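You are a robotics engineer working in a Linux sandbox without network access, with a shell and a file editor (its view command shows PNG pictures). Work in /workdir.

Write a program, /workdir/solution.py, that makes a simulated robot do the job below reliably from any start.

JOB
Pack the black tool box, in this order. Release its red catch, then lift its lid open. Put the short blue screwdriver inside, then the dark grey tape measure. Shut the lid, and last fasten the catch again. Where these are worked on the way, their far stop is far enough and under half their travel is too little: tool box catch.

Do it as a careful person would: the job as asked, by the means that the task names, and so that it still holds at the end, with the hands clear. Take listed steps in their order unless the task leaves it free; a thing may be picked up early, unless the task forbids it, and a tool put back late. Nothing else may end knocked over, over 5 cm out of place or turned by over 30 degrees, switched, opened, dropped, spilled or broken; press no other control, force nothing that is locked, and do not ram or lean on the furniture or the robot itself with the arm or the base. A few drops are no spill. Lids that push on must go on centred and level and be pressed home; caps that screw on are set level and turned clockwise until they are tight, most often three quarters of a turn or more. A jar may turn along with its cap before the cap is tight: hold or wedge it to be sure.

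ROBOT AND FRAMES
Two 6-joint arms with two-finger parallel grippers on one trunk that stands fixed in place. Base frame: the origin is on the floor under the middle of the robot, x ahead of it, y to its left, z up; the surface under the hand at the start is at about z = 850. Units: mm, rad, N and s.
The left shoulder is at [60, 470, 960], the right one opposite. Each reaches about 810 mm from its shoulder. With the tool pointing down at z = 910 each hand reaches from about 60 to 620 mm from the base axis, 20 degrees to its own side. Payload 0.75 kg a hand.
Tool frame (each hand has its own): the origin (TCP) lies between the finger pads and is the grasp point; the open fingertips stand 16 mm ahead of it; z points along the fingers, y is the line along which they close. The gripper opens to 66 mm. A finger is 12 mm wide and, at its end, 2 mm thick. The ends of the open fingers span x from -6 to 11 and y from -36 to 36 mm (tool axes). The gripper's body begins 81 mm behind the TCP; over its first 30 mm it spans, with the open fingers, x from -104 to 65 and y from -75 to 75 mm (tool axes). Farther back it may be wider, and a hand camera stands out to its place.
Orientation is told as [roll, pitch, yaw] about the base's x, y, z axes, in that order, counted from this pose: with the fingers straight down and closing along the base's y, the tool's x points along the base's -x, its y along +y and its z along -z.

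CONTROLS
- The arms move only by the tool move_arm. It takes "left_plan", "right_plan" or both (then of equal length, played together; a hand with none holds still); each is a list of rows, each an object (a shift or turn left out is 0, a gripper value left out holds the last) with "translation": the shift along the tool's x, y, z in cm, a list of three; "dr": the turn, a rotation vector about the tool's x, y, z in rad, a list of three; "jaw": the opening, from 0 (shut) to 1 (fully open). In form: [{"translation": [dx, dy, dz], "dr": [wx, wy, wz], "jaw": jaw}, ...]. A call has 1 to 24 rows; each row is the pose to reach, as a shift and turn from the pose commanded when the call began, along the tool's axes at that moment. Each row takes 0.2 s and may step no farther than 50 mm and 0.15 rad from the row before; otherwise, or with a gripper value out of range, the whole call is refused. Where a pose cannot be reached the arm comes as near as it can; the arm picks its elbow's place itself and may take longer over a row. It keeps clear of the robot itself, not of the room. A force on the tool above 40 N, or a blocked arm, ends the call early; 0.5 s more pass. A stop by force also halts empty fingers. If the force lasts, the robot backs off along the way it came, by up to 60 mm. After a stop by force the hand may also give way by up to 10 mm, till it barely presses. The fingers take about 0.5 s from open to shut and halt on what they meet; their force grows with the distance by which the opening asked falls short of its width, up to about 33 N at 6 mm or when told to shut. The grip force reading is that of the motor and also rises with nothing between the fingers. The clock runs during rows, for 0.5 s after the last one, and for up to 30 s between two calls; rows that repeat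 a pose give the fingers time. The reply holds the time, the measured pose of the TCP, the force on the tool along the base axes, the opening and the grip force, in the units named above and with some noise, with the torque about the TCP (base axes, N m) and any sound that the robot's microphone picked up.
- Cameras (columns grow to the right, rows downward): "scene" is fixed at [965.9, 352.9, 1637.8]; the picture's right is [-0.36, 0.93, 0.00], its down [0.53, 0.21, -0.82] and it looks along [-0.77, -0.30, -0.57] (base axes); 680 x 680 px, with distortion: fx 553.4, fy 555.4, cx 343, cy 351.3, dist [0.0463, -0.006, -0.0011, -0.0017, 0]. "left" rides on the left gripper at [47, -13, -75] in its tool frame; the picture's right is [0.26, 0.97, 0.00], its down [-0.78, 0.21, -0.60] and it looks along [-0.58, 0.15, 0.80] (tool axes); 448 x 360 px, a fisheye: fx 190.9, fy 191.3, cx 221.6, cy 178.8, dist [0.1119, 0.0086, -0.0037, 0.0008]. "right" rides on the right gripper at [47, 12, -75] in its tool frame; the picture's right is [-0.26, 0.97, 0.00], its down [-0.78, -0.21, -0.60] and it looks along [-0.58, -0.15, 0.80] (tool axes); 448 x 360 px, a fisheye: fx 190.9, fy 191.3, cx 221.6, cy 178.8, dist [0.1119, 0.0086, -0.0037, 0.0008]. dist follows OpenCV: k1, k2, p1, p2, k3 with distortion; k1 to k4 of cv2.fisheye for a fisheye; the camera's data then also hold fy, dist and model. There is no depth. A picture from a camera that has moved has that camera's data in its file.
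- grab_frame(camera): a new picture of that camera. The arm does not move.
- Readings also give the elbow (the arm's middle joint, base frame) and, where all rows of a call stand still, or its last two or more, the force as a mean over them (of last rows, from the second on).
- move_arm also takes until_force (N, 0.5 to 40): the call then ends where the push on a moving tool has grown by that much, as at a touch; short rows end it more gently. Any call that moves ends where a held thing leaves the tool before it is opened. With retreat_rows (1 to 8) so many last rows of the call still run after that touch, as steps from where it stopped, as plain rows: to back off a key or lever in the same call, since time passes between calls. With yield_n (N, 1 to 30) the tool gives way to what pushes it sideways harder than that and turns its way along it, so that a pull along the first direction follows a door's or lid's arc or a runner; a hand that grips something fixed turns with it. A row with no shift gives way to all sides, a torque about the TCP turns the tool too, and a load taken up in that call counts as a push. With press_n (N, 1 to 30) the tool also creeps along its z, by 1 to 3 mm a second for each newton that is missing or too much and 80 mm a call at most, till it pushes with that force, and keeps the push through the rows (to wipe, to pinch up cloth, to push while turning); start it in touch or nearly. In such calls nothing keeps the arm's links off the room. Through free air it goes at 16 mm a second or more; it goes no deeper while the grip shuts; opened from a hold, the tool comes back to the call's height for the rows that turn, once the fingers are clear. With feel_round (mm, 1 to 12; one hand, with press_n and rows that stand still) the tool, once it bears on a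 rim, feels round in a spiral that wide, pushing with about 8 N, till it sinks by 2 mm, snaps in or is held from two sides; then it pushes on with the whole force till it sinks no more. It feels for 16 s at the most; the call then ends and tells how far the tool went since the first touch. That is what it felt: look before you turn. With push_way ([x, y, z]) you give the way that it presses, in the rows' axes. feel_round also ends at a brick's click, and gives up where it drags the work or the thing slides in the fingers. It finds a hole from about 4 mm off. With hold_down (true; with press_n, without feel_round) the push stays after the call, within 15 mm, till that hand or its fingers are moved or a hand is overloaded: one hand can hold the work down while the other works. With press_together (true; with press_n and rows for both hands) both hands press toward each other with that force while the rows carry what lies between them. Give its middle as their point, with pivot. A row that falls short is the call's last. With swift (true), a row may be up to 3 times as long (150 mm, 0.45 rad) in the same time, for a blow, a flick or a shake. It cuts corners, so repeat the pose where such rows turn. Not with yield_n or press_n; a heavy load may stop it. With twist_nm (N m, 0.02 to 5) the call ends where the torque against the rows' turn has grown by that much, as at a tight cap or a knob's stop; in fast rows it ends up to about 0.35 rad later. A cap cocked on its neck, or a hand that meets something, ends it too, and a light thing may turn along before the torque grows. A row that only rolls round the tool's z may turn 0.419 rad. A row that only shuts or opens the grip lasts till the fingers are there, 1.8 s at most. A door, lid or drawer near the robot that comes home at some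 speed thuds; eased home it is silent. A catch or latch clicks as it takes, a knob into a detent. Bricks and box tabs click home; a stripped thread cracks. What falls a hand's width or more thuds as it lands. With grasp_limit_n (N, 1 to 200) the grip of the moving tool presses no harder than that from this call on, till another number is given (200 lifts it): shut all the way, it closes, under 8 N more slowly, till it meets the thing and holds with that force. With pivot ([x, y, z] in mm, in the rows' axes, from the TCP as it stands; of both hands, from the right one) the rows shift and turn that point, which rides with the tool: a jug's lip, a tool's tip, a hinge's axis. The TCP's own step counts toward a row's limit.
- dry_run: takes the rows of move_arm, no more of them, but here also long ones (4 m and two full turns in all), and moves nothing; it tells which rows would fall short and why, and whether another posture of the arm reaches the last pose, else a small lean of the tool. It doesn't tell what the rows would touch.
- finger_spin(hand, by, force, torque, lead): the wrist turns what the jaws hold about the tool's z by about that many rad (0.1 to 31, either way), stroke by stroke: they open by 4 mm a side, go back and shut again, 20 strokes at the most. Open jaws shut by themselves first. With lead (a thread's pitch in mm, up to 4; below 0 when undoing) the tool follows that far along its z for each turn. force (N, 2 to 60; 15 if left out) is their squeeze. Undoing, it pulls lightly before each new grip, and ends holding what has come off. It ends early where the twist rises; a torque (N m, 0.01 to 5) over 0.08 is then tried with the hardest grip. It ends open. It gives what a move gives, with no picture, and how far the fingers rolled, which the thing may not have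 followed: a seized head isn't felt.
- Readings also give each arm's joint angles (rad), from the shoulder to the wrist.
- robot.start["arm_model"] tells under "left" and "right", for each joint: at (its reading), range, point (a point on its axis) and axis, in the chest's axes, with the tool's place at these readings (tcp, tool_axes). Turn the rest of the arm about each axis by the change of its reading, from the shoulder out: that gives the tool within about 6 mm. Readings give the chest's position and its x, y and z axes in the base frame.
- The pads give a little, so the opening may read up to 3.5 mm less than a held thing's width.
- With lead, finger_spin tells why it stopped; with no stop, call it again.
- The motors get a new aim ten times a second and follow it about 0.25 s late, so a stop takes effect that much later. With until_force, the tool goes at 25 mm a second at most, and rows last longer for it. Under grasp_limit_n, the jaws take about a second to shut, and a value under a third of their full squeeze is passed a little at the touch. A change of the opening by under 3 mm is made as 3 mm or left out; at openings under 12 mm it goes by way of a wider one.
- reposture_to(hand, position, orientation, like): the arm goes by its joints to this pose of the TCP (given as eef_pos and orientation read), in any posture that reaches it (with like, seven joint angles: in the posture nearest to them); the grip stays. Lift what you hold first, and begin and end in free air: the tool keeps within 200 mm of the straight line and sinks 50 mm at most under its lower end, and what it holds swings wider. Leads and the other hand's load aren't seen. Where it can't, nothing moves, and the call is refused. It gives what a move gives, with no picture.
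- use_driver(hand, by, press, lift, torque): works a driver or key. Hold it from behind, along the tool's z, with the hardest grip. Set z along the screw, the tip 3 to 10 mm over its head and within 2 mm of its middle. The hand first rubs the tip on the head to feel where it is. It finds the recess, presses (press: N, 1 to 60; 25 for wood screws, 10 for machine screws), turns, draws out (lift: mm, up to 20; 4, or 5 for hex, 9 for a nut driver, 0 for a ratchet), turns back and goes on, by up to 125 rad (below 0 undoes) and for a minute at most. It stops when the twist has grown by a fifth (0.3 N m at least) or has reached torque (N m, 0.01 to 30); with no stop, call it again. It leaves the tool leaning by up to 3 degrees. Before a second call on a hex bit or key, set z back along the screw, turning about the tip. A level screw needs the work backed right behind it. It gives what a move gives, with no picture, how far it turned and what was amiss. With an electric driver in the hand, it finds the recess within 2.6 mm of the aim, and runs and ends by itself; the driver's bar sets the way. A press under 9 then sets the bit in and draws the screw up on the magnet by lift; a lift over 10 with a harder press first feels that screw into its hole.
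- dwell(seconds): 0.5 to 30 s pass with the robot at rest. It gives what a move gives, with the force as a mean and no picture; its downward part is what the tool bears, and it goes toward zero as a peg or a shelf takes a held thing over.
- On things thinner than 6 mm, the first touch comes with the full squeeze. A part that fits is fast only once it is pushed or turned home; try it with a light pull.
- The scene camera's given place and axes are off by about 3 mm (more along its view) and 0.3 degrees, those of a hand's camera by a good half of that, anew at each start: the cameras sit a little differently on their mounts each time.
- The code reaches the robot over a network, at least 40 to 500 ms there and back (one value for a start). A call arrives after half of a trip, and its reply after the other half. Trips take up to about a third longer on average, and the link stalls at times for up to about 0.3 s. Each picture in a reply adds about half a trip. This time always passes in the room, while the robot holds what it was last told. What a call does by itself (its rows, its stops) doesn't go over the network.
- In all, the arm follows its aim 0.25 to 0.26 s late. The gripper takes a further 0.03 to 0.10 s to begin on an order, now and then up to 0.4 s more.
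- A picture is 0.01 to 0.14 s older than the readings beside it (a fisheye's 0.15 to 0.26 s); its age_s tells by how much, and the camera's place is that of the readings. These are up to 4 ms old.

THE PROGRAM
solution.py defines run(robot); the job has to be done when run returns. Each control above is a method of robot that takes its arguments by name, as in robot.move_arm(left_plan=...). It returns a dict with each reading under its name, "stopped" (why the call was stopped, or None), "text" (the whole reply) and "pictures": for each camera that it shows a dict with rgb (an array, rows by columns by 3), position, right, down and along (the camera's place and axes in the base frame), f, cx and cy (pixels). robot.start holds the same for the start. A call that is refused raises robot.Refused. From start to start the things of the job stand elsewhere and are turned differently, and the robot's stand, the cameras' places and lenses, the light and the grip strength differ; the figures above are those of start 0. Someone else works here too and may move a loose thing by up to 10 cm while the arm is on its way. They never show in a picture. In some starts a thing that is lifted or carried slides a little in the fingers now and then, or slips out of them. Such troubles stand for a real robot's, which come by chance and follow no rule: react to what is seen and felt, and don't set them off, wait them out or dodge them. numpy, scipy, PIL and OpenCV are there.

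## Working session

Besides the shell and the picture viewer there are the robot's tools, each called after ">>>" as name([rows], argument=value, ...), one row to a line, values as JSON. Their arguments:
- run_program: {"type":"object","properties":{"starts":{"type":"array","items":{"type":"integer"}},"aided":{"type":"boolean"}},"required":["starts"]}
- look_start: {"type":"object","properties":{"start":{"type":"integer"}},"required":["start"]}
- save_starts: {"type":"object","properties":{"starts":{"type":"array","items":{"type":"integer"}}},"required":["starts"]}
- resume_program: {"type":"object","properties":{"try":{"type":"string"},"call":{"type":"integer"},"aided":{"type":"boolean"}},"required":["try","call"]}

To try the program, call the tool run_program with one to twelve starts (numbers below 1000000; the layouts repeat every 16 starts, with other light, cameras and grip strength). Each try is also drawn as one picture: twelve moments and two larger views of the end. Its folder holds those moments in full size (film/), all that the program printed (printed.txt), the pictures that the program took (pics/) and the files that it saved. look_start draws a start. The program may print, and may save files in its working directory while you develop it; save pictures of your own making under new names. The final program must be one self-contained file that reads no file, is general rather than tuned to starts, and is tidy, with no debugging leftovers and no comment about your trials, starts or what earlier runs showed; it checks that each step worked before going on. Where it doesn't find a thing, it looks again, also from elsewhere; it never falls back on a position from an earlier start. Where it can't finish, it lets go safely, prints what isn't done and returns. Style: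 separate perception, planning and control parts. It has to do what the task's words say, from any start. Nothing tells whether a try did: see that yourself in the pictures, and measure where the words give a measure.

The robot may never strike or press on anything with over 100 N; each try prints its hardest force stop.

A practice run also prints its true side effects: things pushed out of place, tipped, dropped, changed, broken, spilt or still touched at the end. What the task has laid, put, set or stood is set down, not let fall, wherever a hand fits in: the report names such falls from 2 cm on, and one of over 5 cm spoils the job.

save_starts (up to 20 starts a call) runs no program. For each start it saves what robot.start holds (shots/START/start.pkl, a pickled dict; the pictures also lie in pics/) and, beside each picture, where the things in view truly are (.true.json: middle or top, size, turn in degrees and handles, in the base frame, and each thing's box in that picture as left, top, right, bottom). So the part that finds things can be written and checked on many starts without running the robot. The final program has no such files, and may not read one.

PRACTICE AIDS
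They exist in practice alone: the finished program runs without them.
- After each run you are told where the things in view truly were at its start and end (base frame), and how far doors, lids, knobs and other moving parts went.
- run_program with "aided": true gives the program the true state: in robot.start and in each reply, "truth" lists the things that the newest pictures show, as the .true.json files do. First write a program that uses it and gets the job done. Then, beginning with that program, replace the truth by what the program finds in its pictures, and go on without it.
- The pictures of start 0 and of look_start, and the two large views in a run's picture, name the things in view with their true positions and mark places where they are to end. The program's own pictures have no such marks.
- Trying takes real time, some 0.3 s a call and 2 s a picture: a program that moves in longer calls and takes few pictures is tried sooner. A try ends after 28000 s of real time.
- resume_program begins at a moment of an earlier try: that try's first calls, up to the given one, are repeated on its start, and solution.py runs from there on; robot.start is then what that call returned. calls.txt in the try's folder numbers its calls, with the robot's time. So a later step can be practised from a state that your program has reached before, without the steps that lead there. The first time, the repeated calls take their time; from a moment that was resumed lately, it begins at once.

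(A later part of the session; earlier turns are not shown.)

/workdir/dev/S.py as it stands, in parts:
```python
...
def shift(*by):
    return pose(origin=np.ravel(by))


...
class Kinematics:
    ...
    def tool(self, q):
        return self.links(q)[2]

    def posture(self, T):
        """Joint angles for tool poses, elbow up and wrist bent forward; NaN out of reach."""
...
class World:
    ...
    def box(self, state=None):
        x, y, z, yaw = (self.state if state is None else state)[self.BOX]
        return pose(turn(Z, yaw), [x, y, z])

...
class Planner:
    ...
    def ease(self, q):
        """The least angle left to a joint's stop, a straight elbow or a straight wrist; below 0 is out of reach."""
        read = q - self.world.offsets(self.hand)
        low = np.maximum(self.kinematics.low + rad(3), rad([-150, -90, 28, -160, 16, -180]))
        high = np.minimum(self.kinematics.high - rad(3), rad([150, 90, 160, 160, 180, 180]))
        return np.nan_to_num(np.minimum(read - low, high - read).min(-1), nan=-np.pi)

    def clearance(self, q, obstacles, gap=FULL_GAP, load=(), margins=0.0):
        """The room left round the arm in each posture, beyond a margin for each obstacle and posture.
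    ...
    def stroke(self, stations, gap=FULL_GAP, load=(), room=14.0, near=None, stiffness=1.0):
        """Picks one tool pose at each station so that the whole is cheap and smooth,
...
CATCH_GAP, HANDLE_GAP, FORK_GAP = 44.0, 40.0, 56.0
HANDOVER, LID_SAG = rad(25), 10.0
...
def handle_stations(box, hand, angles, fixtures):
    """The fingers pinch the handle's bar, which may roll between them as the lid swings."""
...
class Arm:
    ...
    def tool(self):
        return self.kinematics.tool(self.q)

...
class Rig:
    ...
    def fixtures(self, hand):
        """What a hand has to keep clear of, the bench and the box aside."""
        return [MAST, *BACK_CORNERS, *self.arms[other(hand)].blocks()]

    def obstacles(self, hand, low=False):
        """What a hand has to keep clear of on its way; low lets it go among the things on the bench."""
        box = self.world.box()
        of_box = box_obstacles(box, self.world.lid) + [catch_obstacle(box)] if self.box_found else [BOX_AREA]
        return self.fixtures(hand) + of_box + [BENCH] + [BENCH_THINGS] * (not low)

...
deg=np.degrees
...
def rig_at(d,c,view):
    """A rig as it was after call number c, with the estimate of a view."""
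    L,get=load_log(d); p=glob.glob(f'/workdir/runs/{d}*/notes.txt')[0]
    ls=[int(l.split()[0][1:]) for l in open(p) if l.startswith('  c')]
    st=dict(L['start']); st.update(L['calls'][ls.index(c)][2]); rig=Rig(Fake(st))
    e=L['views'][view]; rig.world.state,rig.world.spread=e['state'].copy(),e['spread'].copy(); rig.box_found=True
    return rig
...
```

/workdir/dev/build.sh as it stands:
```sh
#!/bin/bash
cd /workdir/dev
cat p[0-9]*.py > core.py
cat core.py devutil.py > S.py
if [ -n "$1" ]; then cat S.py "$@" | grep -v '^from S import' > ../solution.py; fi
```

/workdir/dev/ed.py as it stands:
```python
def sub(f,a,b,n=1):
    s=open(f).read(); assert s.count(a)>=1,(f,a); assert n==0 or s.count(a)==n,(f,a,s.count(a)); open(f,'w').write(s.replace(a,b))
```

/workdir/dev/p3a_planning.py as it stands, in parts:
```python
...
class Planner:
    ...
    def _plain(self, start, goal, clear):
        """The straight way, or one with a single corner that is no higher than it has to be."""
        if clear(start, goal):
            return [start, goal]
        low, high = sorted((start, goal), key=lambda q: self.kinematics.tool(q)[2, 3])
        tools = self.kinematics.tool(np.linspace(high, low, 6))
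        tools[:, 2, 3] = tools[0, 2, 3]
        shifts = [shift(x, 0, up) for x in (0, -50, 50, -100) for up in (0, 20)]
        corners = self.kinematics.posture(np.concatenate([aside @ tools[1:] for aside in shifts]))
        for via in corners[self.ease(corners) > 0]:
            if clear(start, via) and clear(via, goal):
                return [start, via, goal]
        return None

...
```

```bash
cd /workdir/dev; cat p6_job.py
```

```text
# ======================================================================================
# The job
# ======================================================================================

class CatchWork:
    """Releases and fastens the catch."""

    def __init__(self, rig):
        self.rig, self.world = rig, rig.world

    def turn_to(self, goal):
        """Pushes the catch to one of its stops, until a picture shows it there."""
        self._measure()
        for tolerance in rad([6, 6, 12]):
            if abs(self.world.catch - goal) > rad(6):
                self._measure(self._push(goal))
            if abs(self.world.catch - goal) < tolerance:
                return
        raise Trouble("the catch doesn't reach its stop")

    def _push(self, goal):
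        rig = self.rig
        start = np.clip(self.world.catch + rad(-10 if goal else 10), 0, CATCH_STOP)

        def stations(hand):
            box = self.world.box()
            return catch_stations(box, start, goal, [MAST, BENCH, *BACK_CORNERS, *box_obstacles(box, 0)])

        hand = min(HANDS, key=lambda hand: rig.planners[hand].stroke(stations(hand), CATCH_GAP).cost)
        rig.park(other(hand))
        arm, postures = rig.arms[hand], rig.take_up(hand, lambda: stations(hand), CATCH_GAP)
        if arm.follow(postures[1:-2], 7):
            arm.push_home(postures[-3])
            arm.follow(postures[-2:], 12)
        else:
            rig.withdraw(hand)
        rig.box_nudged()
        return hand

    def _views(self, hand):
        """Views of the catch: from a hand that is at it, from each hand above it, and from the scene camera."""
        if hand:
            yield self.rig.hand_view(hand)
        spot = place(self.world.box(), [BOX_HALF_DEPTH + 70, 0, 0])
        for looker in HANDS[::-1] if hand == "right" or (not hand and spot[1] < 0) else HANDS:
            self.rig.park(other(looker))
            yield self.rig.look_down(looker, spot, 260)
        self.rig.park(looker)
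        yield self.rig.scene_view()

    def _measure(self, hand=None):
        for view in filter(None, self._views(hand)):
            if view.name in HANDS and not self.rig.align(view, with_tab=False):
                raise Trouble("the box doesn't look as expected")
            angle = catch_angle(self.world, view)
            if angle is not None:
                self.world.assume(World.CATCH_ANGLE, np.clip(angle, 0, CATCH_STOP), rad(3))
                return
        raise Trouble("the catch isn't to be seen")


class LidWork:
    """Opens and shuts the lid, which falls when let go. The handle is out of reach on much of its way,
    so one hand works the lowest part by the handle and the other carries the lid's edge through the rest."""

    def __init__(self, rig):
        self.rig, self.world = rig, rig.world

    def open(self):
        if self.world.lid > LID_STOP / 2:
            return
        lifter, carrier = self._share()
        self.rig.park(carrier)
        lift = self._take_handle(lifter, HANDOVER)
        try:
            self._raise_handle(lifter, lift[1:])
            swing = self._take_edge(carrier, LID_STOP)
        except Trouble:
            self.rig.withdraw(carrier)
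            self._lower_handle(lifter, lift[-2::-1])
            raise
        self.rig.arms[carrier].nudge(2 * LID_SAG)
        self._let_go(lifter)
        self.rig.park(lifter)
        self._swing_edge(carrier, swing[1:-1])
        self.rig.arms[carrier].follow(swing[-1:], 15)
        self._confirm(carrier, LID_STOP)

    def shut(self):
        if self.world.lid < LID_STOP / 2:
            return
        lifter, carrier = self._share()
        self.rig.park(lifter)
        swing = self._take_edge(carrier, HANDOVER + rad(3))
        self._swing_edge(carrier, swing[1:-1])
        self.world.assume(World.LID_ANGLE, HANDOVER - rad(3), rad(3))
        try:
            lower = self._take_handle(lifter, 0)
        except Trouble:
            self.rig.withdraw(lifter)
            self.rig.park(lifter)
            self._swing_edge(carrier, swing[-2::-1])
            self.world.assume(World.LID_ANGLE, LID_STOP, rad(1))
            raise
        self.rig.arms[lifter].nudge(1.5 * LID_SAG)
        self._slip_out(carrier)
        self._lower_handle(lifter, lower[1:])
        self._confirm(lifter, 0)

    def _share(self):
        """The hand for the handle and the hand for the edge."""
        box, fixtures, planners = self.world.box(), [MAST, BENCH_THINGS, *BACK_CORNERS], self.rig.planners

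        def cost(lifter):
            carrier = other(lifter)
            lift = planners[lifter].stroke(handle_stations(box, lifter, (0, HANDOVER), fixtures), HANDLE_GAP)
            carry = planners[carrier].stroke(fork_stations(box, carrier, (HANDOVER, LID_STOP), fixtures), FORK_GAP)
            return lift.cost + carry.cost

        lifter = min(HANDS, key=cost)
        return lifter, other(lifter)

    def _take_edge(self, hand, goal):
        def stations():
            return fork_stations(self.world.box(), hand, (self.world.lid, goal), self.rig.fixtures(hand) + [BENCH])

        return self.rig.take_up(hand, stations, FORK_GAP)

    def _swing_edge(self, hand, postures):
        arm = self.rig.arms[hand]
        if not arm.follow(postures, 12):
            raise Trouble("the lid doesn't follow")
        arm.settle(postures[-1], within=5, tries=2)
        self.rig.box_nudged()

    def _slip_out(self, hand):
        """Takes the finger from under the lid; it sinks clear first, or it would drag the box along."""
        under = -(self.world.box() @ lid_turn(self.world.lid))[:3, 2]
        self.rig.arms[hand].step(under * (FORK_GAP - BOX_TOP + BOX_RIM) / 2)
        self.rig.withdraw(hand)

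    def _take_handle(self, hand, goal):
        def stations():
            return handle_stations(self.world.box(), hand, (self.world.lid, goal), self.rig.fixtures(hand))

        postures = self.rig.take_up(hand, stations, HANDLE_GAP)
        self.rig.arms[hand].set_gap(0)
        self._check_handle(hand)
        return postures[:-1]

    def _check_handle(self, hand):
        if not HANDLE_RADIUS < self.rig.arms[hand].gap < 3 * HANDLE_RADIUS:
            self.rig.arms[hand].set_gap(HANDLE_GAP)
            raise Trouble("the handle isn't between the fingers")

    def _raise_handle(self, hand, postures):
        """Lifts the handle until the other hand's finger fits under the lid."""
        arm = self.rig.arms[hand]
        arm.follow(postures, 7, rise=LID_SAG)
        for _ in range(3):
            if handle_angle(arm.tool) < HANDOVER - rad(5):
                arm.nudge(LID_SAG)
        self.world.assume(World.LID_ANGLE, handle_angle(arm.tool), rad(3))
        self.rig.box_nudged(5)
        self._check_handle(hand)
        if self.world.lid < HANDOVER - rad(10):
            raise Trouble("the lid doesn't come up")

    def _lower_handle(self, hand, postures):
        """Eases the lid home."""
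        arm = self.rig.arms[hand]
        arm.follow(postures[:-1], 4, rise=LID_SAG / 2)
        arm.follow(postures[-1:], 1, rise=LID_SAG / 2)
        arm.nudge(-LID_SAG, rows=10)
        self.world.assume(World.LID_ANGLE, 0, 1e-4)
        self.rig.box_nudged(5)
        self._let_go(hand)

    def _let_go(self, hand):
        self.rig.arms[hand].set_gap(HANDLE_GAP)
        self.rig.withdraw(hand)

    def _confirm(self, hand, angle):
        self.world.assume(World.LID_ANGLE, angle, 1e-4)
        if not self.rig.align(self.rig.hand_view(hand)):
            raise Trouble("the lid isn't where it should be")


Held = namedtuple("Held", "hand shape grip lift")


class Stowing:
    """Finds a loose thing, picks it up and sets it down in the open box."""

    def __init__(self, rig):
        self.rig, self.world = rig, rig.world
        self.stowed = []

    def stow(self, item):
        """Goes on until a picture shows the thing in the box after it was set down. One that slipped is found and
        taken again; where the fingers can't get hold of it, it is first drawn away from the box's wall."""
        sighting, was_set_down, misses = self._find(item), False, 0
        for _ in range(12):
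            if was_set_down and self._inside(sighting):
                break
            choice = self._choose_grip(item, sighting)
            hand = None if choice and misses < 2 else self._drag(item, sighting)
            if hand:
                was_set_down, misses = False, 0
            elif choice:
                hand, held = choice[0], self._pick(item, sighting, *choice)
                was_set_down, misses = (self._put(held), 0) if held else (False, misses + 1)
            else:
                break
            sighting = self._find(item, hand)
        if not self._inside(sighting):
            raise Trouble(f"the {item.name} can't be got hold of")
        if not was_set_down:
            print(f"The {item.name} slipped into the box and couldn't be set down anew.")
        self.stowed.append(bounding_block(sighting.shape, sighting.frame))

    def _inside(self, sighting):
        return in_box(self.world.box(), sighting.frame[:3, 3])

    def _views(self, item, last_hand):
        """Views from the hand that was at the thing, then of the bench round the box and into it, the nearest first."""
        box, last_place = self.world.box(), None
        if last_hand:
            yield self.rig.hand_view(last_hand)
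            last_place = self.rig.arms[last_hand].tool[:3, 3]
        for hand in (item.hand, other(item.hand)):
            self.rig.park(other(hand))
            end, side = end_of(box, hand), side_of(hand)
            spots = [place(box, [0, end * BOX_HALF_LENGTH, 0]) + [x, side * y, 0] for x, y in
                     ((0, 150), (140, 120), (-110, 120), (50, 330), (210, -100), (-160, -100))]
            spots += list(place(box, [[0, end * 115, 0], [0, end * 20, 0]]))
            if last_hand:
                spots.sort(key=lambda spot: np.linalg.norm(spot - last_place))
            for spot in spots:
                yield self.rig.look_down(hand, spot, 270)
            self.rig.park(hand)
            yield self.rig.scene_view()

    def _find(self, item, last_hand=None):
        glimpse = None
        for view in filter(None, self._views(item, last_hand)):
            search = Search(self.world, view, item)
            sighting = search.best()
            if sighting:
                return sighting
            glimpse = glimpse or search.glimpse()
        if glimpse and last_hand:
            return glimpse
        raise Trouble(f"the {item.name} can't be found")

    def _surroundings(self, hand, inside):
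        box = self.world.box()
        of_box = padded_walls(box, inside) + lid_obstacles(box, self.world.lid) + [catch_obstacle(box)]
        return of_box + self.rig.fixtures(hand) + self.stowed

    def _stow_stroke(self, hand, shape, grip, stiffness=0.02):
        stations = stow_stations(self.world.box(), hand, shape, grip, self._surroundings(hand, inside=True))
        gap, load = open_gap(grip.width, RELEASE_PLAY), load_points(shape, grip)
        return self.rig.planners[hand].stroke(stations, gap, load, 30, self.rig.arms[hand].q, stiffness)

    def _pick_stroke(self, hand, sighting, grip):
        stations = pick_stations(sighting, grip, self._surroundings(hand, self._inside(sighting)))
        return self.rig.planners[hand].stroke(stations, open_gap(grip.width))

    def _choose_grip(self, item, sighting):
        """The hand and the grip that serve best both for picking up and for setting down; None if there is none."""
        shape = sighting.shape
        for hand in (item.hand, other(item.hand)):
            self.rig.park(other(hand))
            costs = [grip.cost + self._pick_stroke(hand, sighting, grip).cost for grip in shape.grips]
            best, least = None, np.inf
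            for k in np.argsort(costs)[:10]:
                if costs[k] + 2 < least:
                    total = costs[k] + self._stow_stroke(hand, shape, shape.grips[k]).cost
                    best, least = (k, total) if total < least else (best, least)
            if best is not None:
                return hand, shape.grips[best]
        return None

    def _drag(self, item, sighting):
        """Draws the thing to a roomier place with the fingertips on its top. Gives the hand that did it, if any."""
        start = place(sighting.frame, shape_points(sighting.shape)[:, 2].max() * Z)
        end = roomier(self.world.box(), start)
        for hand in (item.hand, other(item.hand)) if np.linalg.norm(end - start) > 15 else ():
            self.rig.park(other(hand))
            arm = self.rig.arms[hand]
            stations = drag_stations(start, end, self._surroundings(hand, self._inside(sighting)))
            postures = self.rig.planners[hand].stroke(stations, 0, near=arm.q, stiffness=0.02).postures
            if postures is not None:
                self.rig.travel(hand, postures[0], 0, low=True)
                arm.settle(postures[0])
                if arm.follow(postures[1:2], 10, rise=-DRAG_PRESS):
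                    arm.follow(postures[2:4], 6, rise=-DRAG_PRESS)
                arm.step(LOW_HOVER * Z)
                arm.set_gap(FULL_GAP / 2)
                self.rig.box_nudged(5)
                return hand
        return None

    def _close_in(self, item, sighting, hand, grip):
        """Comes down on the thing in stages and looks at each. Gives the postures that pick it up,
        or None if it isn't where it was."""
        postures = self._pick_stroke(hand, sighting, grip).postures
        for stage in (0, 1, 1, 1):
            self.rig.travel(hand, postures[stage], open_gap(grip.width), low=True)
            seen = Search(self.world, self.rig.hand_view(hand), item).again(sighting)
            if seen is None:
                return None
            moved, newest = apart(seen.frame, sighting.frame)[0] > 8, self._pick_stroke(hand, seen, grip).postures
            if newest is not None:
                sighting, postures = seen, newest
            elif moved:
                return None
            if stage and not moved:
                return postures
        return None

    def _pick(self, item, sighting, hand, grip):
        """Grips and lifts the thing; None if it got away."""
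        arm, postures = self.rig.arms[hand], self._close_in(item, sighting, hand, grip)
        if postures is None:
            return None
        held = Held(hand, sighting.shape, grip, postures[3:])
        if arm.follow(postures[1:3], 12) and arm.distance_to(postures[2]) < 15:
            arm.settle(postures[2], tries=3)
            if not np.allclose(grip.entry, grip.pick):
                arm.follow(postures[3:4], 4)
                arm.settle(postures[3], tries=2)
            arm.set_gap(0)
            if self._holds(held):
                arm.follow(postures[4:], 15)
                if self._holds(held):
                    return held
        arm.set_gap(open_gap(grip.width))
        self.rig.withdraw(hand)
        return None

    def _holds(self, held):
        return max(held.grip.width - 11, 1.2) < self.rig.arms[held.hand].gap < held.grip.width + 11

    def _put(self, held):
        """Carries the thing over the rim and lets go of it on the box's floor. False if it slipped on the way.
        If it can't be got in, it is set down where it was."""
        try:
            for _ in range(3):
                postures = self._over_box(held)
                if not self._holds(held) or self._lower(held, postures):
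                    return self._release(held, postures)
                self.rig.arms[held.hand].follow(postures[:1], 20)
                self.rig.box_nudged(5)
            raise Trouble("something is in the way in the box")
        except Trouble:
            if not self._holds(held):
                return self._release(held, [])
            self._carry(held, held.lift[-1])
            self._lower(held, held.lift[::-1])
            self._release(held, held.lift[::-1])
            raise

    def _carry(self, held, goal):
        self.rig.travel(held.hand, goal, load=swung_points(held.shape, held.grip), low=True)

    def _over_box(self, held):
        """Brings the thing over its spot, sighting what shows of the box from there. Gives the way down."""
        arm = self.rig.arms[held.hand]
        for looks in range(4):
            postures = self._stow_stroke(held.hand, held.shape, held.grip, stiffness=1 if looks else 0.02).postures
            if postures is None:
                break
            if looks and arm.distance_to(postures[0]) < 25:
                return postures
            self._carry(held, postures[0])
            view = self.rig.hand_view(held.hand, place(inverse(held.grip.hold), shape_points(held.shape)))
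            if not self.rig.align(view, must_show=False):
                raise Trouble("the box doesn't look as expected")
        raise Trouble("no room is found in the box")

    def _lower(self, held, postures):
        """Lowers the thing until it bears on the ground, which is early if it has swung down in the fingers.
        False if the hand is held up higher than that can explain."""
        arm = self.rig.arms[held.hand]
        arm.follow(postures, 12)
        goal, before = arm.kinematics.tool(postures[-1])[2, 3], np.inf
        while goal + 3 < arm.tool[2, 3] < before - 3 and self._holds(held):
            before = arm.tool[2, 3]
            arm.nudge(-8)
        return arm.tool[2, 3] - goal < swing_depth(held.shape, held.grip) or not self._holds(held)

    def _release(self, held, postures):
        """Opens the fingers and goes back up the way that led down. False if the thing had slipped before."""
        arm, was_held = self.rig.arms[held.hand], self._holds(held)
        arm.set_gap(open_gap(held.grip.width, RELEASE_PLAY))
        if len(postures):
            arm.follow(postures[-2::-1] if was_held else postures[:1], 20)
        return was_held


def accomplish(rig, name, step):
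    """Does one step. After a trouble the hands come clear and the box is found afresh before another go."""
    for attempt in range(4):
        try:
            if attempt:
                rig.stand_clear()
                rig.find_box((0, LID_STOP))
            step()
            return True
        except (Trouble, ValueError) as trouble:
            print(f"While trying to {name}: {trouble}.")
    return False


def run(robot):
    rig = Rig(robot)
    catch, lid, stowing = CatchWork(rig), LidWork(rig), Stowing(rig)

    def pack(item):
        lid.open()
        stowing.stow(item)

    steps = [("find the tool box", lambda: rig.box_found or rig.find_box((0,))),
             ("release the catch", lambda: catch.turn_to(CATCH_STOP)),
             ("open the lid", lid.open),
             ("put the screwdriver in", lambda: pack(screwdriver())),
             ("put the tape measure in", lambda: pack(tape_measure())),
             ("shut the lid", lid.shut),
             ("fasten the catch", lambda: catch.turn_to(0))]
    while steps and accomplish(rig, *steps[0]):
        del steps[0]
    rig.stand_clear()
    undone = ", ".join(name for name, _ in steps)
    print(f"Not done: {undone}." if undone else "The tool box is packed and fastened.")
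```

```bash
cd /workdir/dev; cat p3b_strokes.py; cat w1.py
```

```text
# ======================================================================================
# Planning: strokes on the catch and the lid
# ======================================================================================

CATCH_GAP, HANDLE_GAP, FORK_GAP = 44.0, 40.0, 56.0
HANDOVER, LID_SAG = rad(25), 10.0
SIGHTING_POSES = [([0, 260, 290], [0, 0, -60]), ([-110, 60, 260], [0, 0, -30]), ([-130, 30, 230], [-30, -20, 0]),
                  ([-60, 290, 260], [-20, 0, -70]), ([60, 320, 220], [-30, 0, -100])]
HIGH_HOVER, LOW_HOVER, ROOMY_Y = 120.0, 55.0, 100.0
RELEASE_PLAY, SLIDE, DRAG_PRESS = 14.0, 15.0, 13.0
HAND_CAMERA = shift(47, 0, -75)


def choices(*ranges):
    """Every combination of the values, as one flat array for each range."""
    return [grid.ravel() for grid in np.meshgrid(*ranges, indexing="ij")]


def catch_stations(box, start, end, obstacles):
    """One finger's inner face sweeps the tab from one angle to another and a little beyond.

    The hand slants toward the side that the tab swings to, and leans away from the box.
    """
    slant, lean, flip = choices(rad(np.arange(20, 61, 5)), rad(np.arange(-4, 57, 4)), [0, np.pi])
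    axes = turn(X, slant) @ turn(Y, lean + np.pi) @ turn(Z, flip)
    cost = ((slant - rad(42)) / rad(20)) ** 2 + ((lean - rad(25)) / rad(30)) ** 2
    way = np.sign(end - start)
    to_tip = axes[:, :, 2] * FINGER_TIP + turn(X, slant) @ Y * way * CATCH_GAP / 2

    def station(angle, off, back=0.0):
        skew = np.clip(way * (slant - angle), 0, 1)
        z = 119 - 7 * np.minimum(skew / rad(20), 1)
        y = (TAB_HIGH if way > 0 else TAB_LOW)[1] + way * (off + np.minimum((TAB_HIGH[2] - z) * np.tan(skew), 18))
        tip = place(catch_turn(angle), np.stack([np.full_like(y, 125), y, z], 1))
        return Station(box @ pose(axes, tip - to_tip - back * axes[:, :, 2]), cost, obstacles)

    return ([station(start, 10, 35), station(start, 10)] + [station(angle, 0) for angle in np.linspace(start, end, 6)]
            + [station(end, -5), station(end, 8), station(end, 8, 35)])


def end_of(box, hand):
    """The sign of the box's y at the end that is nearer to a hand."""
    return np.sign(box[1, 1]) * side_of(hand)


def lid_stations(box, grips, cost, angles, fixtures, back):
    """The hand comes up to the lid, goes round with it, and draws back."""
    def station(angle, back=0.0):
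        obstacles = fixtures + box_obstacles(box, angle)[:-1]
        return Station(box @ lid_turn(angle) @ grips @ shift(0, 0, -back), cost, obstacles)

    steps = np.linspace(*angles, int(abs(angles[1] - angles[0]) / rad(11)) + 2)
    return [station(steps[0], back)] + [station(angle) for angle in steps] + [station(steps[-1], back)]


def handle_stations(box, hand, angles, fixtures):
    """The fingers pinch the handle's bar, which may roll between them as the lid swings."""
    end = end_of(box, hand)
    roll, lean, flip = choices(rad(np.arange(-50, 31, 10)), rad(np.arange(0, 51, 10)), [np.pi / 2, -np.pi / 2])
    grips = pose(turn(-Y, roll) @ turn(-X, end * lean + np.pi) @ turn(Z, flip), [0, end * 20, HANDLE_Z])
    cost = ((roll + rad(15)) / rad(40)) ** 2 + (lean / rad(70)) ** 2
    return lid_stations(box, grips, cost, angles, fixtures, 50)


def handle_angle(tool):
    """The lid's angle when its handle is in the tool. The height tells it even if the box has slid."""
    back, up = -LID_HINGE[0], HANDLE_Z - LID_HINGE[2]
    height = tool[2, 3] - BENCH_Z - LID_HINGE[2]
    return max(np.arcsin(min(height / np.hypot(back, up), 1)) - np.arctan2(up, back), 0)


def fork_stations(box, hand, angles, fixtures):
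    """The open fingers lie over and under the lid's edge near a front corner, and it rests on one of them."""
    end = end_of(box, hand)
    swivel, tilt, flip = choices(rad(np.arange(-30, 91, 10)), rad([-14, -7, 0, 7, 14]), [np.pi / 2, -np.pi / 2])
    axes = turn(Z, -end * swivel) @ turn(X, end * np.pi / 2 + tilt) @ turn(Z, flip + np.pi / 2)
    grips = pose(axes, [55, end * 155, (BOX_RIM + BOX_TOP) / 2]) @ shift(0, 0, -33)
    cost = (tilt / rad(12)) ** 2 + (swivel / rad(90)) ** 2
    return lid_stations(box, grips, cost, angles, fixtures, 65)


def blindness(poses, spot, radius, obstacles):
    """For each tool pose, the share of a ring round a spot that is hidden from the hand's camera."""
    eyes, points = (poses @ HAND_CAMERA)[:, None, :3, 3], spot + radius * ring(8) @ [X, Y]
    return np.any([block.hides(eyes, points) for block in obstacles], 0).mean(1)


def pointing_down(point, tilts):
    """Tool poses at a point, leaning every way by each tilt and turned every way, and the tilt of each."""
    bearing, tilt, yaw = choices(rad(np.arange(0, 360, 45)), rad(tilts), rad(np.arange(0, 360, 30)))
    return pose(turn(Z, bearing) @ turn(Y, tilt) @ turn(Z, yaw - bearing) @ DOWN, point), tilt


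def look_station(point, distance, obstacles):
    """The hand points at a spot from above, from where it sees most round it."""
    poses, tilt = pointing_down(point, [0, 12, 25])
    poses = poses @ shift(0, 0, -distance)
    return Station(poses, (tilt / rad(20)) ** 2 + 8 * blindness(poses, point + 15 * Z, 80, obstacles), obstacles)


def swing_radius(shape, grip):
    """How far a held thing reaches from the line between the pads, round which it can swing."""
    return np.linalg.norm(place(inverse(grip.hold), shape_points(shape))[:, ::2], axis=1).max()


def swing_depth(shape, grip):
    """How much lower than it was taken a held thing can come to hang."""
    return max(swing_radius(shape, grip) - grip.hold[2, 3], 0) + SLIDE


def carry_height(shape, grip):
    return BOX_RIM + 15 + swing_depth(shape, grip)


def pick_stations(sighting, grip, obstacles):
    """Along the fingers to a grip, best with the thing in sight, and then straight up, best to above the rim."""
    frame = sighting.frame
    high, low = (frame @ grip.entry @ shift(0, 0, -back) for back in (HIGH_HOVER, LOW_HOVER))
    hovers = [Station(np.array([high, shift(0, 0, HIGH_HOVER - LOW_HOVER) @ low]), np.array([0, 10]), obstacles),
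              Station(low[None], 15 * blindness(low[None], frame[:3, 3] + 25 * Z, 10, obstacles), obstacles)]
    lifted, raised = (shift(0, 0, up) @ grip.pick for up in (70, carry_height(sighting.shape, grip)))
    return (hovers + [Station(frame @ T[None], 0, obstacles) for T in (grip.entry, grip.pick, lifted)]
            + [Station(frame @ [raised, lifted], np.array([0, 25]), obstacles)])


def roomier(box, point):
    """A place clear of the box's walls, on the same side of them as a point."""
    x, y, z = place(inverse(box), point)
    if in_box(box, point):
        return place(box, [0, np.clip(y, -ROOMY_Y, ROOMY_Y), z])
    return place(box, [x, np.sign(y) * max(abs(y), 2 * BOX_HALF_LENGTH - ROOMY_Y), z])


def drag_stations(start, end, obstacles):
    """The tips of the shut fingers come down on a point, go to another, and rise."""
    poses, tilt = pointing_down(start, [0, 15, 28, 40])
    poses, way = poses @ shift(0, 0, -FINGER_TIP), end - start
    steps = [LOW_HOVER * Z, 0 * Z, way / 2, way, way + LOW_HOVER * Z]
    return [Station(shift(step) @ poses, (tilt / rad(25)) ** 2, obstacles) for step in steps]


def stow_stations(box, hand, shape, grip, obstacles):
    """Straight down into the open box, best in the hand's own half, till the thing it holds meets the floor."""
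    yaw, x, y = choices(rad(np.arange(0, 360, 15)), [-30, -10, 10, 30, 50], [-70, 0, 60, 90, 120, 150])
    spots = box @ pose(turn(Z, yaw), np.stack([x, end_of(box, hand) * y, 0 * x], 1)) @ grip.hold
    cost = ((y - ROOMY_Y) / 70) ** 2
    return [Station(shift(0, 0, z) @ spots, cost, obstacles) for z in (carry_height(shape, grip), 85, BOX_WALL + 2)]


def bounding_block(shape, frame):
    points = shape_points(shape)
    return Block(points.min(0), points.max(0), frame)


def load_points(shape, grip):
    """A held thing's surface in the tool frame."""
    return surface_points(bounding_block(shape, inverse(grip.hold)), 25)


def swung_points(shape, grip):
    """The same, with the places where its far end may be if it swings down."""
    arc = turn(Y, rad(np.arange(-60, 61, 15))) @ Z
    return np.vstack([load_points(shape, grip), arc * swing_radius(shape, grip)])


from S import *
rig=rig_at('021_start2012',26,11); h='right'; arm=rig.arms[h]; P=rig.planners[h]; box=rig.world.box()
st=P.stroke(handle_stations(box,h,(0,HANDOVER),rig.fixtures(h)),HANDLE_GAP)
way=P.way(arm.q,st.postures[0],rig.obstacles(h),44); print(deg(np.vstack([arm.q,*way])).round())
route=arm._paced(np.vstack([arm.q,*way]),36); obs=box_obstacles(box,0)+[catch_obstacle(box)]
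for q in np.vstack([arm.q,route]):
    T=arm.kinematics.tool(q); pts=np.vstack([BODY_POINTS[h],finger_points(44)]); w=place(T,pts)
    d=np.array([b.distance(w) for b in obs]); i,j=np.unravel_index(d.argmin(),d.shape)
    print(place(inverse(box),T[:3,3]).round(),P.clearance(q,obs,44).round(),'hand',d.min().round(),i,pts[j].round())
```

```bash
cd /workdir/dev; cat p4_control.py p5_rig.py
```

```text
# ======================================================================================
# Control
# ======================================================================================

class Arm:
    """Moves one arm along true postures, making up for its joint offsets, sag and friction."""

    ROWS, ROW_MM, ROW_RAD = 24, 46.0, 0.138

    def __init__(self, link, kinematics, world):
        self.link, self.kinematics, self.world, self.hand = link, kinematics, world, kinematics.hand
        self.heading = np.zeros(6)
        self.anchor()

    def anchor(self):
        """Reckons the commanded pose afresh from the readings; the arm has to hang free."""
        self.command = self.kinematics.tool(self.read_q + self._lead(self.read_q))

    @property
    def read_q(self):
        return self.kinematics.read(self.link.reply)

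    @property
    def q(self):
        return self.read_q + self.world.offsets(self.hand)

    @property
    def tool(self):
        return self.kinematics.tool(self.q)

    @property
    def gap(self):
        return self.link.reply[self.hand + "_finger_gap"]

    def view(self, screens, load=()):
        picture = self.link.picture(self.hand)
        return View(self.hand, picture, screens, self.kinematics.tool(self.read_q), self.read_q, self.gap, load)

    def blocks(self):
        return arm_blocks(self.kinematics, self.q)

    def _lead(self, q):
        """How far the command has to lead the joints at this posture, going the way they head."""
        wrist = self.kinematics.links(q)[1] - self.kinematics.shoulder
        lever = np.hypot(wrist[0], wrist[1]) / 500
        sag = np.array([0, 0.35 - 1.75 * lever, -0.25, 0, -0.25, 0])
        friction = np.array([0.15, 0.15 + 0.85 * lever, 0.35, 0.15, 0.2, 0.15])
        return rad(sag + friction * self.heading)

    def _head(self, step):
        self.heading = np.clip(self.heading + step / rad(0.3), -1, 1)

    def _paced(self, postures, speed):
        """The way through the postures, one posture a row, easing in and out."""
        q = np.vstack([np.linspace(a, b, 12)[:-1] for a, b in zip(postures, postures[1:])] + [postures[-1]])
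        tools = self.kinematics.tool(q)
        mm = np.linalg.norm(np.diff(tools[:, :3, 3], axis=0), axis=1)
        angle = np.linalg.norm(rotvec(np.swapaxes(tools[:-1, :3, :3], 1, 2) @ tools[1:, :3, :3]), axis=1)
        done = np.r_[0, np.cumsum(np.max([mm, 300 * angle, 200 * np.abs(np.diff(q, axis=0)).max(1)], 0) + 1e-9)]
        pace = np.ones(int(done[-1] / speed) + 2)
        pace[[0, -1]] = 0.5
        at = np.cumsum(pace) / pace.sum() * done[-1]
        return np.transpose([np.interp(at, done, column) for column in q.T])

    def _aims(self, route):
        """The commands that take the tool through a row of postures."""
        before, aims = self.read_q, []
        for q in route - self.world.offsets(self.hand):
            self._head(q - before)
            aims.append(self.kinematics.tool(q + self._lead(q)))
            before = q
        return aims + aims[-1:]

    def follow(self, postures, speed=36.0, gap=None, rise=0.0):
        """Goes through the postures at speed mm a row, aiming rise mm higher for a load. Joint friction can pass
        for a force, so it goes on after such a stop as long as it gains way. False if it doesn't get through."""
        route = self._paced(np.vstack([self.q, *postures]), speed)
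        for attempt in range(3):
            if self._play(shift(0, 0, rise) @ self._aims(route), gap):
                return True
            done = np.abs(route - self.q).sum(1).argmin()
            if "force" not in (self.link.reply["stopped"] or "") or (attempt and done < 2):
                break
            route = route[done:]
        return False

    def nudge(self, up, rows=3):
        """Raises the command by some mm, or lowers it."""
        self._play([shift(0, 0, up * share) @ self.command for share in (*np.linspace(0, 1, rows + 1)[1:], 1)])

    def step(self, by):
        """Shifts the tool a little from where it is, through free air."""
        goal = self.kinematics.posture(shift(by) @ self.tool)
        if not np.isnan(goal).any():
            self.follow([goal], 5)
            self.settle(goal, within=3)

    def distance_to(self, goal):
        return apart(self.tool, self.kinematics.tool(goal))[0]

    def settle(self, goal, within=2.0, tries=4):
        """Trims the command until the arm rests in the posture; gives the distance left at the tool."""
        target = self.kinematics.tool(goal)
        for _ in range(tries):
            distance, angle = apart(self.tool, target)
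            if distance < within and angle < rad(1.5):
                break
            step, before = np.clip(goal - self.q, -0.04, 0.04), self._lead(self.read_q)
            self._head(np.where(np.abs(step) > rad(0.15), 2 * step, 0))
            q = self.kinematics.posture(self.command) + step + 0.8 * (self._lead(self.read_q) - before)
            if np.isnan(q).any() or not self._play([self.kinematics.tool(q)] * 2):
                break
        return self.distance_to(goal)

    def push_home(self, goal):
        """Trims toward a posture that lies just beyond a stop, for as long as the hand still gains way."""
        left = self.distance_to(goal)
        for _ in range(3):
            before, left = left, self.settle(goal, tries=1)
            if before - left < 2:
                break

    def set_gap(self, gap):
        self._play([self.command] * 4, gap)

    def _play(self, aims, gap=None):
        """Sends the commands as rows. False if the arm stopped or fell short."""
        poses = [self.command]
        for aim in aims:
            distance, angle = apart(poses[-1], aim)
            poses += line(poses[-1], aim, 25) if distance > self.ROW_MM or angle > self.ROW_RAD else [aim]
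        for part in np.array_split(poses[1:], -(-(len(poses) - 1) // self.ROWS)):
            jaw = {} if gap is None else {"jaw": float(np.clip(gap / FULL_GAP, 0, 1))}
            rows = [{"translation": (step[:3, 3] / 10).tolist(), "dr": rotvec(step[:3, :3]).tolist(), **jaw}
                    for step in inverse(self.command) @ part]
            reply = self.link.call("move_arm", **{self.hand + "_plan": rows})
            self.command = part[-1]
            if reply["stopped"]:
                self.heading, self.command = np.zeros(6), self.kinematics.tool(self.read_q)
                return False
            if "out of reach" in reply["text"]:
                self.anchor()
                return False
        return True


class Link:
    """The line to the robot; keeps the newest readings."""

    def __init__(self, robot):
        self.robot, self.reply = robot, robot.start

    def call(self, name, **arguments):
        try:
            self.reply = getattr(self.robot, name)(**arguments)
        except self.robot.Refused as refusal:
            raise Trouble(f"the robot refused a move: {refusal}") from None
        return self.reply

    def picture(self, camera):
        return self.robot.grab_frame(camera=camera)["pictures"][camera]


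class Rig:
    """Both arms and the cameras, with what is known of the scene."""

    def __init__(self, robot):
        self.link = Link(robot)
        kinematics = {hand: Kinematics(hand, robot.start) for hand in HANDS}
        self.world = World(kinematics)
        self.arms = {hand: Arm(self.link, kinematics[hand], self.world) for hand in HANDS}
        self.planners = {hand: Planner(kinematics[hand], self.world) for hand in HANDS}
        self.box_found = False

    def fixtures(self, hand):
        """What a hand has to keep clear of, the bench and the box aside."""
        return [MAST, *BACK_CORNERS, *self.arms[other(hand)].blocks()]

    def obstacles(self, hand, low=False):
        """What a hand has to keep clear of on its way; low lets it go among the things on the bench."""
        box = self.world.box()
        of_box = box_obstacles(box, self.world.lid) + [catch_obstacle(box)] if self.box_found else [BOX_AREA]
        return self.fixtures(hand) + of_box + [BENCH] + [BENCH_THINGS] * (not low)

    def travel(self, hand, goal, gap=None, load=(), low=False):
        """Takes an arm to a posture by a clear way, gently if it carries something."""
        arm = self.arms[hand]
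        way = self.planners[hand].way(arm.q, goal, self.obstacles(hand, low), max(arm.gap, gap or 0), load)
        if not arm.follow(way, 15 if len(load) else 36, gap):
            raise Trouble(f"the {hand} arm was stopped on its way")
        arm.anchor()

    def park(self, hand, swing=0.0):
        """Holds a hand high at its own side."""
        arm = self.arms[hand]
        goal = rad([side_of(hand) * swing, -17, 83, 0, 114, 0])
        if np.abs(goal - arm.q).max() > rad(6):
            self.travel(hand, goal)

    def withdraw(self, hand):
        """Draws a hand back along its fingers, as far as the arm allows."""
        arm = self.arms[hand]
        postures = arm.kinematics.posture(np.array([arm.tool @ shift(0, 0, -back) for back in range(10, 71, 10)]))
        postures = postures[np.cumprod(self.planners[hand].ease(postures) > -rad(2)) > 0]
        if len(postures):
            arm.follow(postures, 12)

    def stand_clear(self):
        """Frees both hands from whatever they are at and parks them, as far as that can be done."""
        for hand, arm in self.arms.items():
            try:
                if self.planners[hand].clearance(arm.q, self.obstacles(hand))[0] < 15:
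                    arm.set_gap(max(arm.gap, HANDLE_GAP))
                    self.withdraw(hand)
                self.park(hand)
            except Trouble as trouble:
                print(f"While standing clear: {trouble}.")

    def scene_view(self):
        screens = [block for arm in self.arms.values() for block in arm.blocks()]
        return View("scene", self.link.picture("scene"), screens)

    def hand_view(self, hand, load=()):
        return self.arms[hand].view(self.arms[other(hand)].blocks(), load)

    def align(self, view, with_tab=True, must_show=True):
        """Refines the box's place and the arm's offsets by a hand's view; False if the box isn't as expected."""
        self.world.loosen(World.OFFSETS[view.name], rad(0.25))
        for most_surprise in (4, 6):
            fit = self.world.fit([view], with_tab)
            if fit is None and not must_show:
                return True
            if fit and fit.share > (0.58 if fit.score > 50 else 0.68) and fit.surprise < most_surprise:
                self.world.accept(fit)
                return True
            self.box_nudged(10)
        return False

    def look_down(self, hand, point, distance):
        """A hand's view of a spot on the bench; None if the arm can't get there."""
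        station = look_station([*point[:2], BENCH_Z], distance, self.obstacles(hand))
        stroke = self.planners[hand].stroke([station], room=40, near=self.arms[hand].q, stiffness=0.03)
        if stroke.postures is None:
            return None
        self.travel(hand, stroke.postures[0], gap=FULL_GAP)
        return self.hand_view(hand)

    def overviews(self):
        """Views in which to search for the box, each from another place or with the arms elsewhere."""
        for swing in (0, 50):
            for hand in HANDS:
                self.park(hand, swing)
            yield self.scene_view()
        for hand in HANDS:
            for x in (230, 480):
                view = self.look_down(hand, [x, 0], 330)
                if view:
                    yield view
            self.park(hand)

    def find_box(self, lids):
        """Finds the box afresh, with its lid at one of the given angles, and has each hand sight it."""
        world = self.world
        if self.box_found:
            world.loosen(World.CATCH_ANGLE, rad(10))
        for view in self.overviews():
            fits = []
            for lid in lids:
                world.assume(World.LID_ANGLE, lid, 1e-4)
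                fits.append(world.find_box(view))
            fit = max(filter(None, fits), key=lambda fit: fit.score, default=None)
            if fit and fit.share > 0.6 and fit.score > 35:
                world.accept(fit)
                self.box_found = True
                if all(self._sight_box(hand) for hand in HANDS):
                    return
        raise Trouble("the tool box can't be found")

    def _sight_box(self, hand):
        """Looks at the box in several postures, which shows how far the arm's readings are off."""
        self.park(other(hand))
        box, side, good = self.world.box(), side_of(hand), 0
        frame = box @ pose(turn(Z, 0 if box[0, 0] > 0 else np.pi))
        for (x, y, z), (roll, pitch, yaw) in SIGHTING_POSES:
            axes = Rotation.from_euler("xyz", [side * roll, pitch, side * yaw], degrees=True).as_matrix() @ DOWN
            q = self.arms[hand].kinematics.posture(frame @ pose(axes, [x, side * y, z]))
            if good < 3 and np.isfinite(self.planners[hand].strain(q[None], self.obstacles(hand), room=100)[0]):
                self.travel(hand, q, gap=FULL_GAP)
                good += self.align(self.hand_view(hand))
        self.park(hand)
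        return good > 0

    def take_up(self, hand, stations, gap):
        """Begins a stroke: goes to its first station, sights the box from there, and enters the second.

        stations is called for the stations as the newest estimate has them. Gives the postures from the second on.
        """
        arm, near = self.arms[hand], None
        for looks in range(4):
            stroke = self.planners[hand].stroke(stations(), gap, near=near)
            if stroke.postures is None:
                raise Trouble(f"the {hand} arm can't reach its work")
            if looks and arm.distance_to(stroke.postures[0]) < 25:
                if arm.follow(stroke.postures[:2], 12) and arm.settle(stroke.postures[1]) < 6:
                    return stroke.postures[1:]
                break
            near = stroke.postures[0]
            self.travel(hand, near, gap)
            if not self.align(self.hand_view(hand)):
                raise Trouble("the box doesn't look as expected")
        raise Trouble(f"the {hand} hand didn't get to its place")

    def box_nudged(self, by=2.5):
        """The box may have slid by some mm."""
        self.world.loosen(World.BOX, [by, by, 0, by / BOX_HALF_LENGTH])
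```

```bash
cd /workdir/dev; cat ed.py; python - <<'E'
from ed import sub
sub('p3a_planning.py',"for x in (0, -50, 50, -100) for up in (0, 20)]","for up in (0, 20, 70) for x in (0, -50, 50, -100)]")
E
./build.sh; time python w1.py
```

```text
def sub(f,a,b,n=1):
    s=open(f).read(); assert s.count(a)>=1,(f,a); assert n==0 or s.count(a)==n,(f,a,s.count(a)); open(f,'w').write(s.replace(a,b))
[[ 23.  38.  58.  37.  87.  11.]
 [ 34. -15.  70.  12.  42. 117.]
 [ 45.   3.  85.   9.  71. 127.]]
[135. -76. 121.] [-12.] hand -12.0 7 [ 9. 24. 16.]
[137. -75. 133.] [-9.] hand -9.0 7 [ 9. 22. 16.]
[140. -72. 158.] [10.] hand 10.0 7 [ 9. 22. 16.]
[142. -70. 184.] [21.] hand 21.0 7 [  9. -22.  16.]
[143. -69. 211.] [40.] hand 40.0 7 [  9. -24.  16.]
[143. -68. 239.] [66.] hand 66.0 7 [  9. -24.  16.]
[141. -68. 268.] [93.] hand 93.0 7 [  9. -24.  16.]
[138. -69. 297.] [122.] hand 122.0 7 [ -3. -24.  16.]
[133. -71. 327.] [151.] hand 151.0 7 [ -3. -24.  16.]
[126. -74. 357.] [172.] hand 172.0 6 [ 21. -41. -25.]
[118. -78. 387.] [194.] hand 194.0 6 [ 18. -37. -15.]
[108. -82. 417.] [218.] hand 218.0 6 [ 18. -37. -15.]
[ 96. -88. 447.] [231.] hand 240.0 6 [ -2. -76. -80.]
[ 82. -95. 476.] [238.] hand 258.0 6 [-35. -76. -80.]
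[  67. -102.  504.] [245.] hand 276.0 6 [-35. -76. -80.]
[  51. -111.  532.] [251.] hand 295.0 6 [-35. -76. -80.]
[  33. -121.  559.] [257.] hand 316.0 6 [-35. -76. -80.]
[  33. -114.  546.] [257.] hand 306.0 6 [-35. -76. -80.]
[  39. -100.  513.] [254.] hand 282.0 6 [-35. -76. -80.]
[ 43. -88. 480.] [250.] hand 258.0 6 [-35. -76. -80.]
[ 44. -76. 446.] [232.] hand 232.0 6 [ -9. -33.  -5.]
[ 43. -65. 412.] [199.] hand 199.0 6 [ -3. -24.  16.]
[ 39. -56. 378.] [164.] hand 164.0 6 [ -3. -24.  16.]
[ 33. -48. 344.] [130.] hand 130.0 6 [ -3. -24.  16.]
[ 24. -43. 309.] [96.] hand 96.0 6 [ -3. -24.  16.]
[ 12. -39. 276.] [64.] hand 64.0 6 [ -3. -24.  16.]
[ -1. -37. 245.] [37.] hand 37.0 6 [ -3. -22.  16.]
[ -8. -37. 230.] [29.] hand 29.0 6 [ -3. -22.  16.]
real	0m1.022s
user	0m0.995s
sys	0m0.116s
```

```bash
cd /workdir/dev; cat > w2.py <<'E'
from S import *
rig=rig_at('021_start2012',26,11); h='right'; arm=rig.arms[h]; P=rig.planners[h]; box=rig.world.box()
st=P.stroke(handle_stations(box,h,(0,HANDOVER),rig.fixtures(h)),HANDLE_GAP)
start,goal=arm.q,st.postures[0]; obstacles=rig.obstacles(h); gap=44
print(deg(start).round(),deg(goal).round())
ends = np.array([P.clearance([start, goal], [block], gap) for block in obstacles]); print(ends.round().T)
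low, high = sorted((start, goal), key=lambda q: P.kinematics.tool(q)[2, 3])
tools = P.kinematics.tool(np.linspace(high, low, 6)); tools[:, 2, 3] = tools[0, 2, 3]
for up in (0,20,70):
  for x in (0,-50):
    c=P.kinematics.posture(shift(x,0,up)@tools[1:])
    for via in c:
        e=P.ease(via)
        if e<=0: print(up,x,'ease',deg(e).round()); continue
        r=[]
        for a,b in ((start,via),(via,goal)):
            q=np.linspace(a,b,20); cl=np.array([P.clearance(q,[o],gap) for o in obstacles]); 
            m=cl-np.minimum(ends.min(1),30)[:,None]; i,j=np.unravel_index(m.argmin(),m.shape); r.append((i,j,cl[i,j].round()))
        print(up,x,r)
E
python w2.py | sed 's/np.int64//g;s/np.float64//g'
```

```text
[23. 38. 58. 37. 87. 11.] [ 45.   3.  85.   9.  71. 127.]
[[454. 483.  98. 591. 644. 632. 656. 642. 587. 630. 670. 648.  20. 139. 246.  36.  95.  17.  92. -12.  93.  48.]
 [397. 533. 304. 501. 559. 555. 558. 548. 509. 554. 575. 546. 126. 113. 239. 162. 207.  62.  29. 108. 193. 165.]]
0 0 [((17), (6), (-13.0)), ((18), (0), (20.0))]
0 0 [((17), (6), (-8.0)), ((18), (8), (20.0))]
0 0 [((17), (8), (-3.0)), ((18), (14), (21.0))]
0 0 [((17), (9), (10.0)), ((18), (16), (23.0))]
0 0 [((12), (0), (20.0)), ((18), (17), (24.0))]
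0 -50 [((18), (13), (-5.0)), ((18), (10), (28.0))]
0 -50 [((17), (6), (-12.0)), ((18), (0), (22.0))]
0 -50 [((17), (6), (-12.0)), ((18), (4), (17.0))]
0 -50 [((17), (7), (-5.0)), ((18), (9), (17.0))]
0 -50 [((17), (9), (2.0)), ((18), (12), (17.0))]
20 0 [((17), (5), (-12.0)), ((18), (16), (29.0))]
20 0 [((17), (6), (-7.0)), ((18), (15), (27.0))]
20 0 [((17), (7), (1.0)), ((18), (16), (26.0))]
20 0 [((17), (8), (15.0)), ((18), (17), (26.0))]
20 0 ease -180.0
20 -50 [((17), (5), (-13.0)), ((18), (19), (29.0))]
20 -50 [((17), (5), (-13.0)), ((18), (19), (29.0))]
20 -50 [((17), (5), (-7.0)), ((18), (14), (27.0))]
20 -50 [((17), (6), (-2.0)), ((18), (14), (24.0))]
20 -50 [((17), (8), (6.0)), ((18), (15), (23.0))]
70 0 [((17), (4), (-4.0)), ((18), (19), (29.0))]
70 0 [((17), (5), (1.0)), ((18), (19), (29.0))]
70 0 ease -5.0
70 0 ease -180.0
70 0 ease -180.0
70 -50 [((17), (4), (-9.0)), ((18), (19), (29.0))]
70 -50 [((17), (4), (-6.0)), ((18), (19), (29.0))]
70 -50 [((17), (5), (-1.0)), ((18), (19), (29.0))]
70 -50 [((17), (5), (7.0)), ((18), (19), (29.0))]
70 -50 [((19), (1), (-13.0)), ((18), (18), (29.0))]
```

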